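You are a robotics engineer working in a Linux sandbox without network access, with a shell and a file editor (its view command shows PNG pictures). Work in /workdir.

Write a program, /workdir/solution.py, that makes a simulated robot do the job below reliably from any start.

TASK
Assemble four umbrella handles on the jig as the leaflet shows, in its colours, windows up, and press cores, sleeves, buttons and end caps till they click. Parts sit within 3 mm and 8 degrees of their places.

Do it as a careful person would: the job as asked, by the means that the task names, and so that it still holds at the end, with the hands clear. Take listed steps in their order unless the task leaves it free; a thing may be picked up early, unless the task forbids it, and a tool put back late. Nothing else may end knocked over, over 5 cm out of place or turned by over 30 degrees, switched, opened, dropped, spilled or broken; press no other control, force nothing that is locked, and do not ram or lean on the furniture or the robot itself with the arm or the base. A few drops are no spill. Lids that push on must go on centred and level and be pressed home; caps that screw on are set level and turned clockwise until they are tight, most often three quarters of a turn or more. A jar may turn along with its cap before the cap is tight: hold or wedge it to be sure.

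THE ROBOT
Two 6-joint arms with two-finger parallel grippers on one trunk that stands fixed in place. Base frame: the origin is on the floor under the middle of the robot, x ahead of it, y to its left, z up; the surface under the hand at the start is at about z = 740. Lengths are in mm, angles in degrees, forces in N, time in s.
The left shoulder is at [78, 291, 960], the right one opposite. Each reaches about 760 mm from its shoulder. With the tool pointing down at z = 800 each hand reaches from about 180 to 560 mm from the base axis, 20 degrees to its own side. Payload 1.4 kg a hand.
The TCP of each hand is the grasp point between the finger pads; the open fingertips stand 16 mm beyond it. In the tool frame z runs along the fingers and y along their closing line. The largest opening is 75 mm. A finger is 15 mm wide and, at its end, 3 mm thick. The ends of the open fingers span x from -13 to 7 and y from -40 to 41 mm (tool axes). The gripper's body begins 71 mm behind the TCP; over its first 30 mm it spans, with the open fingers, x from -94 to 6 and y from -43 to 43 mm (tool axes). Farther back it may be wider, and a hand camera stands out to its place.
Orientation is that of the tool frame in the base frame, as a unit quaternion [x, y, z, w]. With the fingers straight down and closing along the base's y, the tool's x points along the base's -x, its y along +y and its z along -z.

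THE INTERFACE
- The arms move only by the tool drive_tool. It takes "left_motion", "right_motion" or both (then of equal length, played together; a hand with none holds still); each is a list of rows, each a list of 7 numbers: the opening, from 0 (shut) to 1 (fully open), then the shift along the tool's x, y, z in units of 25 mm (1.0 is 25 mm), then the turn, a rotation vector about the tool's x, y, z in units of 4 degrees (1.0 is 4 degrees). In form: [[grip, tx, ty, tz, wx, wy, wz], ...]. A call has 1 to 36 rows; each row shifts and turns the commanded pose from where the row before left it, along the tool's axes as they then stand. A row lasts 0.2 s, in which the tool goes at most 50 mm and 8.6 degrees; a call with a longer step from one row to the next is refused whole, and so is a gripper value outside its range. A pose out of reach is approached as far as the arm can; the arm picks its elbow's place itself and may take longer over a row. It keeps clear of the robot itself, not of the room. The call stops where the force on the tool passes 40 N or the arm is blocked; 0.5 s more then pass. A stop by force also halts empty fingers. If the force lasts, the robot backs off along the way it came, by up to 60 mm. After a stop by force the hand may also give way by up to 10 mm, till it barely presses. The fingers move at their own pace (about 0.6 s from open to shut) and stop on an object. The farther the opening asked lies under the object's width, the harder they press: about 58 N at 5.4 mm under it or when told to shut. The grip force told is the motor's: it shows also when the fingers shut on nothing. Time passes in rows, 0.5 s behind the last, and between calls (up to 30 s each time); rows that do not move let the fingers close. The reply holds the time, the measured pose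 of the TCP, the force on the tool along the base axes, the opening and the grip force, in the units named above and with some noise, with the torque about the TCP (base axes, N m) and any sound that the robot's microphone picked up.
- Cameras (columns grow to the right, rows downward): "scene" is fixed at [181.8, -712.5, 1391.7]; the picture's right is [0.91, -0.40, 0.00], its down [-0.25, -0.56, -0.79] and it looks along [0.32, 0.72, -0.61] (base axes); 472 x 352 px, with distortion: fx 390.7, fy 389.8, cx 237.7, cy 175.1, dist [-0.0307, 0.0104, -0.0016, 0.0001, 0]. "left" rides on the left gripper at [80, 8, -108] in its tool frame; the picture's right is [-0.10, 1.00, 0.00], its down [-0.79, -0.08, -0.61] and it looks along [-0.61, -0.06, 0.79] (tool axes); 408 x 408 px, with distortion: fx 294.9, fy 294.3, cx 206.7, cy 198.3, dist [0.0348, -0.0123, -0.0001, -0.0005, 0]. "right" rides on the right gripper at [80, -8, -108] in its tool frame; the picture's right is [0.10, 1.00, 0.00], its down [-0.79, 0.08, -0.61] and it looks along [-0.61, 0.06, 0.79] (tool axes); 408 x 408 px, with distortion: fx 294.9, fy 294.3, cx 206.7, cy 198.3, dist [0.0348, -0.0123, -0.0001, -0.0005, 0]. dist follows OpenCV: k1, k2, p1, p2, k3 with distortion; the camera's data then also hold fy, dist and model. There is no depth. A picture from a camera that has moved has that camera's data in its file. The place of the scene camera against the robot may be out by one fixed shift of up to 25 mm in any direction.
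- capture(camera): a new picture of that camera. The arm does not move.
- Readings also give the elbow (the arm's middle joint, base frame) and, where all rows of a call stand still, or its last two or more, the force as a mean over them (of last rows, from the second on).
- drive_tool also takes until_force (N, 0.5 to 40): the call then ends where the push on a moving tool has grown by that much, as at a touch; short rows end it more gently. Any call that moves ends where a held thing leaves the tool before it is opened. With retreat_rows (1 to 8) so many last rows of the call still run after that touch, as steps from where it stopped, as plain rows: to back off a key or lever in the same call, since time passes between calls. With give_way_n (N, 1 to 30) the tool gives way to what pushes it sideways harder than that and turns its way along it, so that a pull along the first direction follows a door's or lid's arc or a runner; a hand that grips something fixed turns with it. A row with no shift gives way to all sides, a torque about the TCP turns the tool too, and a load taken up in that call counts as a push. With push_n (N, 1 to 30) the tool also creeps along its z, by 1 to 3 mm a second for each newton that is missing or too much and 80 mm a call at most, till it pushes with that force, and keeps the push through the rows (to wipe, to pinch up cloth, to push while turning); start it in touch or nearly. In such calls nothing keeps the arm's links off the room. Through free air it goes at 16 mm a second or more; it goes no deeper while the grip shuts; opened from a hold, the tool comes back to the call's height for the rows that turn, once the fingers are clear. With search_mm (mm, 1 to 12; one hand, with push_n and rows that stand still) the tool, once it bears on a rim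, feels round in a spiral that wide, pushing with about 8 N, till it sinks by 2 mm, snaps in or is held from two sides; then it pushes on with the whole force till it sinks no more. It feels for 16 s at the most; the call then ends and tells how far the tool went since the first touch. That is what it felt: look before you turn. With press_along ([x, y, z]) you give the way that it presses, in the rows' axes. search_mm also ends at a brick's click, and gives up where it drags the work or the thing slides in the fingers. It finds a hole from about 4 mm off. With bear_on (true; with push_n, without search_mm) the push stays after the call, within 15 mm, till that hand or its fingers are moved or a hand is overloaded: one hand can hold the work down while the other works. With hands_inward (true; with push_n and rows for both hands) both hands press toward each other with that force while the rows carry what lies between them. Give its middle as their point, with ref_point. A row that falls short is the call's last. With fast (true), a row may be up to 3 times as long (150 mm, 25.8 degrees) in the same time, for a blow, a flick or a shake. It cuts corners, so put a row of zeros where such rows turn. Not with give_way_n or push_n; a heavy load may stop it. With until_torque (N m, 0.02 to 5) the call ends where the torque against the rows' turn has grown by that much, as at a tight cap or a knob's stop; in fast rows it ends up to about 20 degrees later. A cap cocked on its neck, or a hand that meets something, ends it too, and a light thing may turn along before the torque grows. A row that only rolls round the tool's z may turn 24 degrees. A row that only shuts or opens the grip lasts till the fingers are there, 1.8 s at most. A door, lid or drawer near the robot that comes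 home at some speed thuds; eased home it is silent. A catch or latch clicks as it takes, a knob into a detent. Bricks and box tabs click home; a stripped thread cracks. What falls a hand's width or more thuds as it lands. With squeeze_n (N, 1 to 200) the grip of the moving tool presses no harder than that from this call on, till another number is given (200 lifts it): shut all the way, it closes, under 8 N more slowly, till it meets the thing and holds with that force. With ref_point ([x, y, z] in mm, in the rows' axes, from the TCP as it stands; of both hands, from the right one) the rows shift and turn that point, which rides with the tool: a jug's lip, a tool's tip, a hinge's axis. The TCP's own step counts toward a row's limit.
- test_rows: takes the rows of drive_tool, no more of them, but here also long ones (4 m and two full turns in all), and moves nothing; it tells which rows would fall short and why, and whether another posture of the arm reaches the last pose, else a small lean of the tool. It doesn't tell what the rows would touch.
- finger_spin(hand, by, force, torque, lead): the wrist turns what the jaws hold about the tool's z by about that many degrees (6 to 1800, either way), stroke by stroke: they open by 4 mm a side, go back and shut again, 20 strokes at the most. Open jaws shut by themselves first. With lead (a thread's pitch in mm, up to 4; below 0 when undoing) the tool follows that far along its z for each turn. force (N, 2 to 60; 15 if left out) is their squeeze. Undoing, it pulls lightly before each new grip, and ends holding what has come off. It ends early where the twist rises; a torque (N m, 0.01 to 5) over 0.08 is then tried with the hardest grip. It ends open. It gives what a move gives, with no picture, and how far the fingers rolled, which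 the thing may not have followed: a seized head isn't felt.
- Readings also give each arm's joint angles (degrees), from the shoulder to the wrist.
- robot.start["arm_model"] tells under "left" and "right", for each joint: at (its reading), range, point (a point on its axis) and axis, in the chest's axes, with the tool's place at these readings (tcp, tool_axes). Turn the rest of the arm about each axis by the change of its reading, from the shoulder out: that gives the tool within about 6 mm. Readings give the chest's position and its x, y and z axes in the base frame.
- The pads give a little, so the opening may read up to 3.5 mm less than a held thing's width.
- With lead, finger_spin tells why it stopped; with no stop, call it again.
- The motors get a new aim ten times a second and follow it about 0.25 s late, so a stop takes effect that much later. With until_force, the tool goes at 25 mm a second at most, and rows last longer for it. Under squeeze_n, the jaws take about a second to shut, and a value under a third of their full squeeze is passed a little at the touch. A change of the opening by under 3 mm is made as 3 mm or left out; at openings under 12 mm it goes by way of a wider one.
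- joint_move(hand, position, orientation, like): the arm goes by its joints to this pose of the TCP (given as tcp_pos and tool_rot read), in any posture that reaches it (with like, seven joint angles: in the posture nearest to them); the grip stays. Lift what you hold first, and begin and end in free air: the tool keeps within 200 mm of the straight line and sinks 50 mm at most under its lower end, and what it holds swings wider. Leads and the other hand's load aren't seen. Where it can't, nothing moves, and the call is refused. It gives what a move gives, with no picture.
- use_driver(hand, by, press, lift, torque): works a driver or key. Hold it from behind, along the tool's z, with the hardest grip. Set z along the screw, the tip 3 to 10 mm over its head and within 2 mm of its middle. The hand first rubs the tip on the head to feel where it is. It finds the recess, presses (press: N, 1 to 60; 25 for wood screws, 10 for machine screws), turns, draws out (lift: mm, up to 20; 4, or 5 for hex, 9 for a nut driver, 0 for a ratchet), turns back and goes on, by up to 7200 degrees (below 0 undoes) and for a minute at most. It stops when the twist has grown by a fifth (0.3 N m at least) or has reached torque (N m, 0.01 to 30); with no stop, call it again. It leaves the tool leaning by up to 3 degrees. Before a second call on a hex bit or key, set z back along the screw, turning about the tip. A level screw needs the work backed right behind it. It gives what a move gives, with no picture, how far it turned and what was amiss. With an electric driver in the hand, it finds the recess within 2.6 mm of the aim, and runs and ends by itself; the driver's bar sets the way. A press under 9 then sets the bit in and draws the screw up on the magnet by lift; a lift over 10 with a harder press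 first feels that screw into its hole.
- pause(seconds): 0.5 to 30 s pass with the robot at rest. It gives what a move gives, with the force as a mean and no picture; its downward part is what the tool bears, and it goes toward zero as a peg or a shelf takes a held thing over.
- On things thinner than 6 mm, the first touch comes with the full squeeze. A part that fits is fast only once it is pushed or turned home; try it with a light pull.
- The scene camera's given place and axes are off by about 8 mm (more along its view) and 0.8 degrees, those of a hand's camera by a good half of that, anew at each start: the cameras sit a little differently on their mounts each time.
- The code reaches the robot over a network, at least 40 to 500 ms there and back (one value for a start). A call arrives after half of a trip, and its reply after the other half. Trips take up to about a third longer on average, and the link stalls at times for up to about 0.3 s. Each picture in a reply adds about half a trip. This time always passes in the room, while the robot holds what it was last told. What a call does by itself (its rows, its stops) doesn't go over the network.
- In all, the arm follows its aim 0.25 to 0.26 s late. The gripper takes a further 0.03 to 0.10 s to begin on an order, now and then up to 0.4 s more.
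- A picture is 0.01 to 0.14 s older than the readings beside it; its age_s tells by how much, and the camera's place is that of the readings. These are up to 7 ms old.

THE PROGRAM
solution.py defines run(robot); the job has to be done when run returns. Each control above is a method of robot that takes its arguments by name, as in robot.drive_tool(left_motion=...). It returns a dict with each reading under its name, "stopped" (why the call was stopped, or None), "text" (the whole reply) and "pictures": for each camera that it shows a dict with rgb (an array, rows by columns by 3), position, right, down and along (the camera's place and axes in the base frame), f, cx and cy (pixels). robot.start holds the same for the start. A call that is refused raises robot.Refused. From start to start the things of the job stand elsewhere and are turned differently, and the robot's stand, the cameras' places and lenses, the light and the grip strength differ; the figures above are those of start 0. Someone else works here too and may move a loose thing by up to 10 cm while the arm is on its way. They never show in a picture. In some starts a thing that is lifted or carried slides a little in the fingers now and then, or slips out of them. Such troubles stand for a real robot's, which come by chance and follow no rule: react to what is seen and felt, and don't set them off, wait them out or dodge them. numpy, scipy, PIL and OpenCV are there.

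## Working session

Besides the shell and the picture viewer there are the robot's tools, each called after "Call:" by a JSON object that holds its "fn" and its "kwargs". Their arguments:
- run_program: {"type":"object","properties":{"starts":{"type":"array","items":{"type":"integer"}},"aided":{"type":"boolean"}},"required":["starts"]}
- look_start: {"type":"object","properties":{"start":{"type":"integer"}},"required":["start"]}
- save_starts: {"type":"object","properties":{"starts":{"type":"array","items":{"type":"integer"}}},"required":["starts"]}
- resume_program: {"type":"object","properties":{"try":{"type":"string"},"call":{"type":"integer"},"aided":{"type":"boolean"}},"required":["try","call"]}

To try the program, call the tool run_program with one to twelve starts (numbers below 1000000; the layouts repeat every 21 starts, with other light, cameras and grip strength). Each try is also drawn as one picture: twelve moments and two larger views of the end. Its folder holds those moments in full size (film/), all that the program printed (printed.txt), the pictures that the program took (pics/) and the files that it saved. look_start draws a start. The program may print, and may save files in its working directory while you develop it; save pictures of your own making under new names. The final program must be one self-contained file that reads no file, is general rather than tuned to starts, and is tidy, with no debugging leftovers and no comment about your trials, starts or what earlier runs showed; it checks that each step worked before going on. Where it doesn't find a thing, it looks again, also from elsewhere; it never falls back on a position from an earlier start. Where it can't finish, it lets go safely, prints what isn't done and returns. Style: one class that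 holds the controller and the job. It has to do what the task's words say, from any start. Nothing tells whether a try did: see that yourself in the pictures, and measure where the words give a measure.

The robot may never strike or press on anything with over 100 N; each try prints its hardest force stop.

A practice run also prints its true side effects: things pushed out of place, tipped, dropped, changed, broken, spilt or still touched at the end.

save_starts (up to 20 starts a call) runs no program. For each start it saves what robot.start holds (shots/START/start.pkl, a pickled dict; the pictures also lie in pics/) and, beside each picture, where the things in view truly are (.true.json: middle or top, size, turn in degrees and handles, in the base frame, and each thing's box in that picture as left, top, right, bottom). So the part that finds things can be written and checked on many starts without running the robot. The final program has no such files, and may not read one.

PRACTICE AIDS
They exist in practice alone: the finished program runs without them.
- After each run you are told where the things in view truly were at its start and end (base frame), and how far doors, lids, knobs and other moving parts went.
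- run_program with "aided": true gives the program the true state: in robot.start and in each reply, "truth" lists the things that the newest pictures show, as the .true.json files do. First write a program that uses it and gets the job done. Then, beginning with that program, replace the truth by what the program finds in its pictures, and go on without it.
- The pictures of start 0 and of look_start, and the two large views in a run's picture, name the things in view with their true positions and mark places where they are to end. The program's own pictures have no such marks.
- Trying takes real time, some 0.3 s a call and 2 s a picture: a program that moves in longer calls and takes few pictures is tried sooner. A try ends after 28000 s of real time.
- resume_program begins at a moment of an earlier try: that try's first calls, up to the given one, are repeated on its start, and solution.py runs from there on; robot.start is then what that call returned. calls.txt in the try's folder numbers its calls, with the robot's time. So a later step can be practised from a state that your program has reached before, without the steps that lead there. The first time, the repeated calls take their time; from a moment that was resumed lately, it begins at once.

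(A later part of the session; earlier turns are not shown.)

View /workdir/tmp/o1.png

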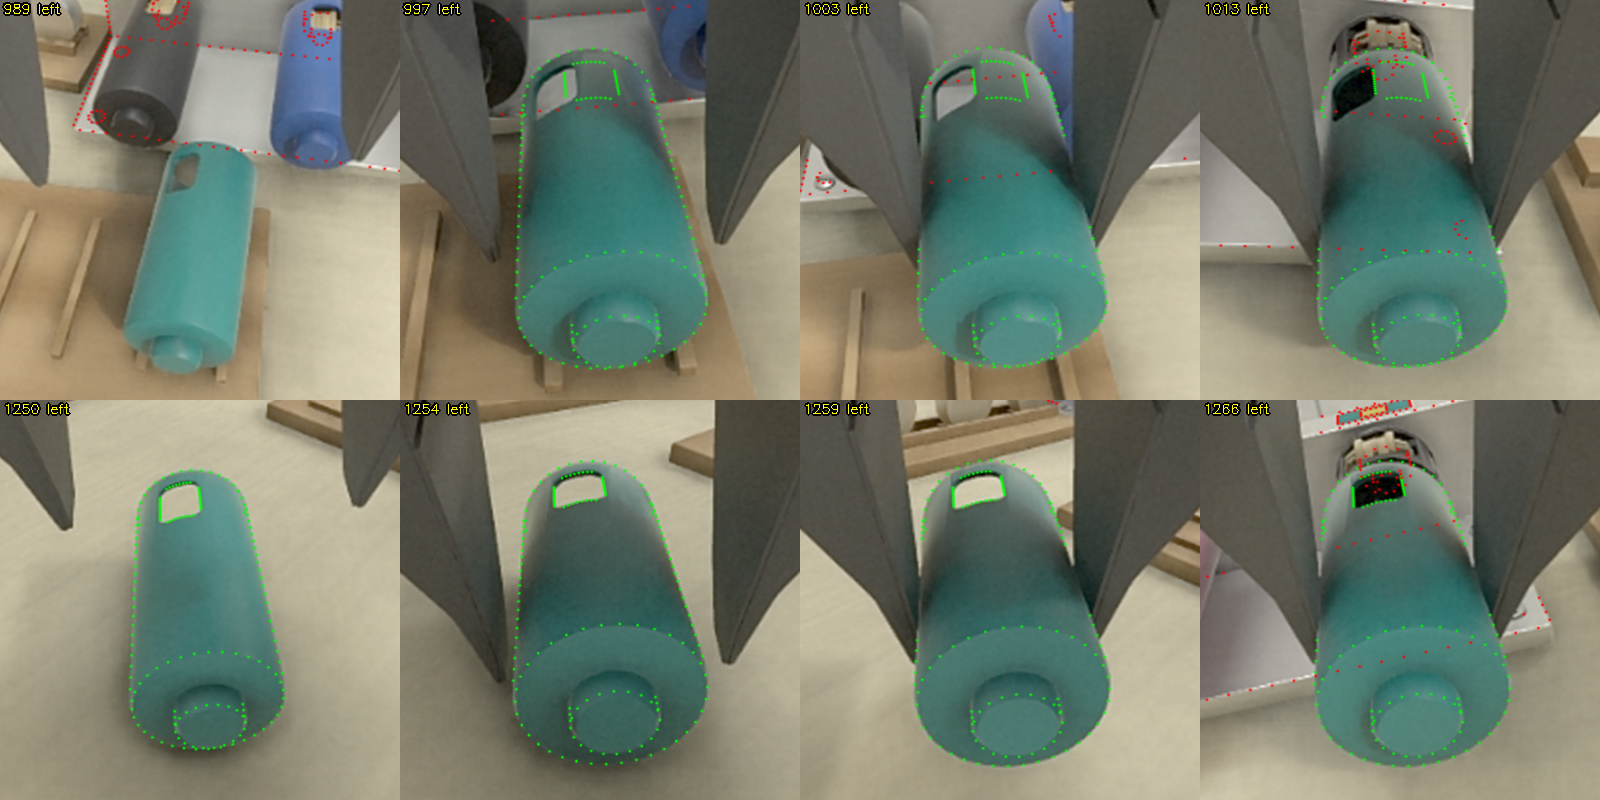

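```bash
cd /workdir && cp -r src src_ctx8 && wc -l src/*.py && cat src/a_geom.py src/d_job.py
```

```text
   119 src/a_geom.py
   371 src/b_vision.py
   216 src/c_models.py
   294 src/d_job.py
   158 src/e_move.py
   200 src/f_find.py
   123 src/g_plan.py
   311 src/h_handle.py
   111 src/i_job.py
  1903 total
"""Assembles four umbrella handles on the jig: cores, catches, sleeves, buttons, end caps.

Lengths are in mm and angles in degrees.  A pose is a 4 x 4 matrix.  The frame of the jig and of
every part has x along the pegs toward the jig's wall and z up, as the part sits when assembled.
"""
from contextlib import suppress
from functools import partial
from itertools import product
from types import SimpleNamespace as Record

import cv2
import numpy as np
from numpy.linalg import inv, norm
from scipy.spatial import ConvexHull
from scipy.spatial.transform import Rotation

# ---------------------------------------------------------------------------------- poses


def frame(rotation=None, position=(0, 0, 0)):
    pose = np.eye(4)
    pose[:3, 3] = position
    if rotation is not None:
        pose[:3, :3] = rotation
    return pose


def twist(vector):
    """The pose for a shift (three numbers) and a rotation vector (three more)."""
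    return frame(cv2.Rodrigues(np.radians(np.array(vector[3:], float)))[0], vector[:3])


def untwist(pose):
    return np.r_[pose[:3, 3], Rotation.from_matrix(pose[:3, :3]).as_rotvec(degrees=True)]


def shift(x=0., y=0., z=0.):
    return frame(position=(x, y, z))


def turn(axis, angle):
    return twist(np.r_[0, 0, 0, np.eye(3)['xyz'.index(axis)] * angle])


def apply(pose, points):
    """Points under a pose, or under each of a stack of poses."""
    moved = np.asarray(points, float) @ np.swapaxes(pose[..., :3, :3], -1, -2)
    return moved + (pose[:3, 3] if pose.ndim == 2 else pose[..., None, :3, 3])


def unit(vectors):
    return vectors / (norm(vectors, axis=-1, keepdims=True) + 1e-12)


def skew(v):
    return np.array([[0, -v[2], v[1]], [v[2], 0, -v[0]], [-v[1], v[0], 0]])


def adjoint(pose):
    """Takes a small twist about the axes of `pose` to the same twist in its parent frame."""
    rotation = pose[:3, :3]
    return np.block([[rotation, np.radians(skew(pose[:3, 3]) @ rotation)], [np.zeros((3, 3)), rotation]])


def spread(shifts, turns):
    """The covariance of a twist with these standard deviations."""
    return np.diag(np.r_[np.broadcast_to(shifts, 3), np.broadcast_to(turns, 3)].astype(float) ** 2)


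# ---------------------------------------------------------------------------------- arms

MIRROR = {'right': np.ones((4, 4)), 'left': np.outer([1, -1, 1, 1], [1, -1, 1, 1])}
AXES = np.array([[0, 0, 1], [0, 1, 0], [0, 1, 0], [0, 1, 0], [1, 0, 0], [0, 1, 0]], float)
PIVOTS = np.array([[60, -300, 960], [80, -300, 960], [80, -300, 1224], [20, -300, 1469],
                   [20, -300, 1543], [20, -300, 1543]], float)
TOOL_AT_ZERO = frame([[1, 0, 0], [0, 0, 1], [0, -1, 0]], (64, -133.7, 1543))
LOWEST_JOINTS = np.array([-70, -60, 36, -84, 20, -113])
HIGHEST_JOINTS = np.array([100, 110, 168, 84, 160, 113])
DOWN = turn('y', 180)


def forward(hand, joints):
    """The tool's pose, and its twist (in its own axes) for a degree of each joint."""
    pose, axes, pivots = np.eye(4), [], []
    for axis, pivot, angle in zip(AXES, PIVOTS, joints):
        axes.append(pose[:3, :3] @ axis)
        pivots.append(apply(pose, pivot))
        rotation = cv2.Rodrigues(axis * np.radians(angle))[0]
        pose = pose @ frame(rotation, pivot - rotation @ pivot)
    pose = pose @ TOOL_AT_ZERO
    shifts = np.radians(np.cross(axes, pose[:3, 3] - pivots)) @ pose[:3, :3]
    signs = MIRROR[hand][0, :3]
    jacobian = np.c_[shifts * signs, np.array(axes) @ pose[:3, :3] * signs * signs[1]].T
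    return pose * MIRROR[hand], jacobian


def inverse(hand, poses):
    """The joint angles for tool poses, and how many degrees they stay inside their limits."""
    poses = poses * MIRROR[hand]
    x, y, z, tip = (poses[..., :3, i] for i in range(4))
    wrist = tip - 44 * x - 166.3 * z - PIVOTS[0]
    heading = np.arctan2(wrist[..., 1], wrist[..., 0])
    across = np.stack([-np.sin(heading), np.cos(heading), 0 * heading], -1)
    slope = np.arctan2(np.cos(heading) * z[..., 0] + np.sin(heading) * z[..., 1], z[..., 2])
    slope = (slope + np.pi / 2) % (2 * np.pi) - np.pi / 2
    out = np.hypot(wrist[..., 0], wrist[..., 1]) - 20 - 74 * np.sin(slope)
    up = wrist[..., 2] - 74 * np.cos(slope)
    upper, fore, kink = 264, np.hypot(60, 245), np.arctan2(60, 245)
    stretch = (out ** 2 + up ** 2 - upper ** 2 - fore ** 2) / (2 * upper * fore)
    bend = np.arccos(np.clip(stretch, -1, .96))
    shoulder = np.arctan2(out, up) - np.arctan2(fore * np.sin(bend), upper + fore * np.cos(bend))
    joints = np.degrees(np.stack([
        heading, shoulder, bend + kink, slope - shoulder - bend - kink,
        np.arccos(np.clip((across * z).sum(-1), -1, 1)),
        np.arctan2((across * x).sum(-1), (across * y).sum(-1))], -1))
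    room = np.minimum(joints - LOWEST_JOINTS, HIGHEST_JOINTS - joints).min(-1)
    return joints, room - 60 * np.maximum(stretch - .96, 0)


# ---------------------------------------------------------------------------------- the robot

HANDS = ('left', 'right')
STIFFNESS = np.array([80., 80, 80, 10, 10, 10])                     # N m per radian
FRICTION = np.array([.38, .62, .2, .65, .67, .56])                  # degrees by which a joint trails its command
LEVER_FRICTION = np.array([0, .0011, .0009, .0022, 0, 0])           # more for each mm that the tool stands out from it
BEND_FRICTION = np.array([0, .008, .0045, 0, 0, 0])                 # and for each degree that it is bent
IMBALANCE = {'left': (-.03, -.1, -.22, 0, .01, .08), 'right': (0, -.4, .02, -.02, .1, .11)}   # its lag when at ease
EASE = np.array([.13, .22, .18, .29, .29, .27])                     # so much less lag is left after a small step
KICK = np.array([.1, .4, .3, .5, .5, .5])                           # the brief extra lead that frees a joint
FLEX = np.array([.3, .1, .07, .08, .15, .13])                       # the share of a lag that the motors don't read
FLEX_RANGE = np.array([[-.46, -1.54, -1.32, -.94, -.66, -.6], [.46, 1.43, .72, .72, .77, .66]])   # the lags that it holds for
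SLACK = np.array([.14, .07, .1, .15, .15, .15])                     # what no calibration foretells, in degrees
SLACK_TRAVEL = np.array([.8, 8, 8, 8, 4, 4])                        # the travel that renews it
SCATTER = np.array([.08, .16, .2, .15, .1, .1])                    # by how much a small step misses
MOST_LAG = 27.5                                                     # beyond this the arm counts as blocked
MOST_FORCE = 35.
FEELING = .1                                                        # the pace of a move that may end in a touch
SAFE_HEIGHT = 826.
TRUNK_EDGE = np.array([161., 834])                                  # x and z of the upper front edge of the robot's stand
OFFSET, PLAY, BASE, TOOL = (slice(6 * i, 6 * i + 6) for i in range(4))
JIG = slice(48, 54)
JIG_GUESS = shift(500, 70, PEG_HEIGHT)
PLATE = plain([block(-74, 0, -160, 160, -42, -33.8)])
SWEEP = ((230, -28, 930, -12, 0), (230, 15, 930, -12, 0), (230, 45, 930, -12, 0), (370, 33, 940, 0, 0), (470, 26, 950, 18, 0),
         (470, 4, 950, 18, 0), (370, 8, 940, 0, 0), (370, -22, 940, 0, 0), (470, -18, 950, 18, 0), (435, -20, 885, 0, 90),
         (330, 0, 930, 0, 0))
ASIDES = np.array(list(product(np.arange(-4, 4.1, .25), repeat=2)))
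OUTLOOKS = [turn('z', yaw) @ turn('y', -pitch) @ DOWN @ turn('z', roll)
            for yaw in range(-90, 91, 15) for pitch in range(-25, 46, 10) for roll in range(-90, 91, 45)]
CELLS = np.stack(np.meshgrid(np.arange(170, 725, 3.), np.arange(-560, 740, 3.), [TABLE + 5], indexing='ij'), -1)[:, :, 0]


def base_of(hand):
    return shift(60, 300 if hand == 'left' else -300, 920)


def around(hand, radius, bearing, height, pitch=0., roll=0.):
    """A tool pose by its distance from the arm's base, its bearing toward the arm's own side and its lean outward."""
    pose = shift(60, -300, height) @ turn('z', -bearing) @ shift(radius) @ turn('y', -pitch) @ DOWN @ turn('z', -roll)
    return pose * MIRROR[hand]


def flex(lag):
    return (FLEX - .04) * np.clip(lag, *FLEX_RANGE) + .04 * lag


def sag(joints):
    return np.multiply.outer(.75 * np.sin(np.radians(joints[..., 1:4].sum(-1))), np.eye(6)[3])


class Assembler:
    """The controller of both arms, and the job."""

    def __init__(self, robot):
        self.robot, self.clicks, self.sweeps, self.chance = robot, 0, 0, np.random.default_rng(0)
        self.blanks, self.failures, self.wall = [], [], 605.
        self.errors, self.doubt = np.zeros(54), np.zeros((54, 54))
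        self.doubt[JIG, JIG] = spread([50, 80, .5], [.05, .05, 8])
        self.work, self.kinds, self.things, self.fixtures, self.arms = jig_shape(), part_kinds(), [], [], {}
        for index, hand in enumerate(HANDS):
            self.arms[hand] = Record(span=slice(24 * index, 24 * index + 24), opening=75., drag=np.zeros((2, 6)),
                                     table=np.float32([5.14, .08, .21]), held=None, grip=None, adrift=True)
            self.doubt[self.arms[hand].span, self.arms[hand].span] = self.first_doubt(hand)
        self.read(robot.start)
        for hand, arm in self.arms.items():
            arm.command = arm.anchor = arm.joints
            arm.mount = inv(forward(hand, arm.joints)[0]) @ self.camera_reading(robot.start['pictures'][hand])
            arm.camera = arm.mount

    # ------------------------------------------------------------------------------ where the hands truly are

    @staticmethod
    def first_doubt(hand):
        """The covariance of an arm's errors: they turn the tool much more than they shift it."""
        doubt = np.diag(np.r_[.5, .6, .7, 2.5, 2, 3, SLACK, 4, 4, 3, .25, .25, .01, .7, .5, 1.2, .25, .3, .2] ** 2)
        pose, jacobian = forward(hand, np.array([20., 35, 80, 60, 90, 20]))
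        mix = np.eye(24)
        mix[12:15, 3] = -pose[:3, :3] @ jacobian[:3, 3]
        return mix @ doubt @ mix.T

    def tool(self, hand, sensitivity=False):
        """The tool's true pose, as far as it is known; also its twist for each of the arm's errors, if asked."""
        arm = self.arms[hand]
        errors = self.errors[arm.span]
        links = arm.joints + errors[OFFSET] + errors[PLAY] * self.kept(hand) + sag(arm.joints) - flex(arm.command - arm.joints)
        pose, jacobian = forward(hand, links)
        pose = base_of(hand) @ twist(errors[BASE]) @ inv(base_of(hand)) @ pose @ twist(errors[TOOL])
        if sensitivity:
            return pose, np.c_[jacobian, jacobian, adjoint(inv(pose) @ base_of(hand)), np.eye(6)]
        return pose

    def angles(self, hand, poses):
        """The angles that the motors would read, but for their flex, at true tool poses; and the room to the limits."""
        errors = self.errors[self.arms[hand].span]
        base = base_of(hand) @ twist(errors[BASE]) @ inv(base_of(hand))
        links, room = inverse(hand, inv(base) @ poses @ inv(twist(errors[TOOL])))
        return links - errors[OFFSET] - errors[PLAY] * self.kept(hand) - sag(links), room

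    @property
    def jig(self):
        return JIG_GUESS @ twist(self.errors[JIG])

    def kept(self, hand):
        """The share of each joint's play that is still as it was at the hand's last picture."""
        arm = self.arms[hand]
        return np.exp(-np.maximum(np.abs(arm.joints - arm.anchor) - .08, 0) / SLACK_TRAVEL)

    def note_joints(self, hand, joints):
        """Brings what is known of an arm's play up to the joint angles of a picture."""
        arm, keep = self.arms[hand], np.ones(len(self.errors))
        arm.joints = joints
        keep[arm.span][PLAY] = self.kept(hand)
        fresh = np.zeros(len(self.errors))
        fresh[arm.span][PLAY] = SLACK ** 2
        self.errors *= keep
        self.doubt = self.doubt * np.outer(keep, keep) + np.diag(fresh * (1 - keep ** 2))
        arm.anchor = joints

    def listen(self, reply):
        self.clicks += 'snap' in str(reply.get('heard'))
        return reply

    def read(self, reply):
        self.reply = self.listen(reply)
        for hand, arm in self.arms.items():
            joints = np.delete(reply[hand + '_joint angles'], 2)
            pose, jacobian = forward(hand, joints)
            miss = apply(inv(pose), reply[hand + '_tcp_pos'])
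            arm.joints = joints + jacobian[:3].T @ np.linalg.solve(jacobian[:3] @ jacobian[:3].T + 2 * np.eye(3), miss)
            arm.gap = reply[hand + '_finger_gap']
        return reply

    # ------------------------------------------------------------------------------ looking

    @staticmethod
    def camera_reading(picture):
        axes = np.c_[picture['right'], picture['down'], picture['along']]
        return frame(Rotation.from_matrix(axes).as_matrix(), picture['position'])

    def look(self, hand):
        """A new picture from a hand's camera, with what is needed to place it later."""
        arm = self.arms[hand]
        picture = self.listen(self.robot.capture(camera=hand))['pictures'][hand]
        self.note_joints(hand, inverse(hand, self.camera_reading(picture) @ inv(arm.mount))[0])
        view = prepare(picture, arm.table)
        view.hand, view.joints, view.command, view.gap = hand, arm.joints, arm.command, arm.gap
        self.place_view(view)
        return view

    def place_view(self, view):
        arm = self.arms[view.hand]
        now = arm.joints, arm.command
        arm.joints, arm.command = view.joints, view.command
        tool, view.sensitivity = self.tool(view.hand, True)
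        arm.joints, arm.command = now
        view.pose = tool @ arm.camera
        fingers = combine([(inv(arm.camera), finger_shape(view.gap))])
        view.blockers, view.free = fingers.planes, ~cover(view, fingers.solids, 3)

    def calibrate_camera(self, hand, views):
        """Finds where the camera sits on its hand from the fingers in its pictures."""
        arm, fingers = self.arms[hand], finger_shape(views[0].gap)
        nominal = inv(arm.mount)
        doubt = adjoint(arm.mount) @ spread([3, 3, 5.5], .35) @ adjoint(arm.mount).T
        views = [sharpen(prepare(view.lens, arm.table)) for view in views]
        pose = max((fit(view, fingers, nominal, doubt * 3, reach=24, start=shift(z=depth) @ nominal)
                    for view in views[:3] for depth in (-9, -3, 3, 9)), key=lambda result: result.support).pose
        for _ in range(2):
            results = [fit(view, fingers, pose, spread(3, 1), widths=(1.4, 1)) for view in views]
            information = sum(result.information for result in results) * 4 / len(views)
            pull = sum(result.information @ untwist(inv(pose) @ result.pose) for result in results) * 4 / len(views)
            pose = pose @ twist(np.linalg.solve(information + inv(doubt), pull + inv(doubt) @ untwist(inv(pose) @ nominal)))
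        arm.camera = inv(pose)

    def balance_colours(self, hand, views):
        """Takes the commonest pale yellow on the table's plane for the table's tone in this camera."""
        grid, tones = np.array(list(product(range(230, 640, 12), range(-450, 560, 12), [TABLE]))), []
        for view in views:
            points = apply(inv(view.pose), grid)
            pixels = project(view.lens, points)
            seen = (points[:, 2] > 50) & (pixels > 0).all(1) & (pixels < view.rgb.shape[0]).all(1)
            tones.append(sample(view.tone, pixels[None])[0][seen])
        tones = np.vstack(tones)
        tones = tones[(tones[:, 0] > -.4) & (norm(tones[:, 1:], axis=1) < .15)]
        middle = np.median(tones, axis=0)
        for _ in range(4):
            middle = np.median(tones[norm(tones[:, 1:] - middle[1:], axis=1) < .05], axis=0)
        self.arms[hand].table += middle
        for view in views:
            vars(view).update(vars(prepare(view.lens, self.arms[hand].table)))
            self.place_view(view)

    def find_jig(self, view):
        """Looks for the jig by the coloured labels on its wall; tells whether it was found."""
        self.note_joints(view.hand, view.joints)
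        self.place_view(view)
        pose, slopes = self.expect_jig(view)
        doubt = slopes @ self.doubt @ slopes.T + spread(.5, .2)
        marks = []
        for y, colour, area in zip(PEGS, ('red', 'blue', 'pink', 'teal'), (60, 200, 200, 200)):
            for blob in blobs(view, patches(view, colour), PEG_HEIGHT + 14, .3 * area, 2 * area):
                if np.abs(blob.place - apply(self.jig, (0, y, 0))).max() < 170:
                    marks.append(((9.2, y, 14), blob.pixel, blob.place))
        pairs = [(a, b) for a, b in product(marks, marks)
                 if a[0][1] > b[0][1] and norm((a[2] - b[2]) / (a[0][1] - b[0][1]) - (0, 1, 0)) < .4]
        best, sharp = None, sharpen(view)
        for group in sorted(pairs, key=lambda pair: pair[1][0][1] - pair[0][0][1])[:8] + [(mark,) for mark in marks[:6]]:
            points, pixels = (np.array([mark[i] for mark in group]) for i in (0, 1))
            for roll in (0, -4, 4):
                start = pin(view, pose @ turn('x', roll), doubt, points, pixels)
                result = fit(sharp, self.work, pose, 2 * doubt, reach=5, widths=(5, 4, 3, 2, 1.4, 1, 1), start=start)
                if result.support > 80 and (best is None or result.quality > best.quality):
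                    best = result
            if best and best.quality > .72:
                break
        self.last = best
        if best is None or best.quality < .58:
            return False
        self.learn(view, best)
        return True

    def expect_jig(self, view):
        """Where the jig should be in a view, and how that depends on the errors."""
        pose = inv(view.pose) @ self.jig
        slopes = np.zeros((6, len(self.errors)))
        slopes[:, self.arms[view.hand].span] = -adjoint(inv(self.arms[view.hand].camera @ pose)) @ view.sensitivity
        slopes[:, JIG] = np.eye(6)
        return pose, slopes

    def learn(self, view, result):
        """Corrects the arm's errors and the jig's place by a fit of the jig."""
        pose, slopes = self.expect_jig(view)
        noise = inv(result.information + 1e-4 * np.eye(6)) + spread(.1, .03)
        gain = self.doubt @ slopes.T @ inv(slopes @ self.doubt @ slopes.T + noise)
        self.errors = self.errors + gain @ untwist(inv(pose) @ result.pose)
        self.doubt = self.doubt - gain @ slopes @ self.doubt
        self.doubt = (self.doubt + self.doubt.T) / 2
        self.place_view(view)

    def sight_jig(self, view, blockers=None):
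        """Measures the jig in a view and learns from it; tells whether that worked."""
        pose, slopes = self.expect_jig(view)
        doubt = slopes @ self.doubt @ slopes.T * 3 + spread(.3, .1)
        edges = visible(view, pose, self.work, blockers)[0]
        if len(edges) < 60:
            return False
        jacobian = outline(view, pose, edges)[2]
        reach = min(40., 1.5 * np.sqrt(np.percentile(np.einsum('ij,jk,ik->i', jacobian, doubt, jacobian), 80)))
        result = fit(sharpen(view), self.work, pose, doubt, blockers, reach, (5, 4, 3, 2, 1.4, 1) if reach > 12 else (2.5, 2, 1.4, 1))
        self.last = result
        if result.quality < (.55 if reach > 12 else .4):
            return False
        self.learn(view, result)
        return True

    # ------------------------------------------------------------------------------ motors

    def rows(self, hand, commands):
        """The rows of drive_tool that take an arm's command through (joint angles, pace) pairs."""
        arm, rows = self.arms[hand], []
        pose = forward(hand, arm.command)[0]
        for goal, pace in commands:
            for count in range(1, 200):
                poses = [pose] + [forward(hand, q)[0] for q in np.linspace(arm.command, goal, count + 1)[1:]]
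                steps = np.array([untwist(inv(a) @ b) for a, b in zip(poses, poses[1:])]) / [25, 25, 25, 4, 4, 4]
                if norm(steps.reshape(-1, 3), axis=1).max() < 1.95 * pace:
                    break
            rows += [[arm.opening / 75, *step] for step in steps.tolist()]
            pose, arm.command = poses[-1], np.array(goal)
        return rows

    def drive(self, commands, rest=0, **options):
        """Plays joint commands, given for each hand that moves; tells why it stopped, if it did."""
        rows = {hand: self.rows(hand, goals) for hand, goals in commands.items()}
        count = max(map(len, rows.values())) + rest
        for hand in rows:
            rows[hand] += [[self.arms[hand].opening / 75] + [0.] * 6] * (count - len(rows[hand]))
        for first in range(0, count, 36):
            motions = {hand + '_motion': rows[hand][first:first + 36] for hand in rows}
            reply = self.read(self.robot.drive_tool(**motions, **options))
            if reply['stopped'] or 'out of reach' in reply['text']:
                for hand in rows:
                    self.arms[hand].command, self.arms[hand].adrift = self.arms[hand].joints.copy(), True
                return reply['stopped'] or 'out of reach'
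        return None

    def take_command(self, hand, joints):
        """Goes to joint angles in free air, which also makes them the known command."""
        arm, pose = self.arms[hand], forward(hand, joints)[0]
        quaternion = Rotation.from_matrix(pose[:3, :3]).as_quat()
        reply = self.read(self.robot.joint_move(hand=hand, position=pose[:3, 3].tolist(), orientation=quaternion.tolist()))
        arm.adrift = bool(reply['stopped'])
        arm.command = arm.joints.copy() if arm.adrift else np.array(joints)
```

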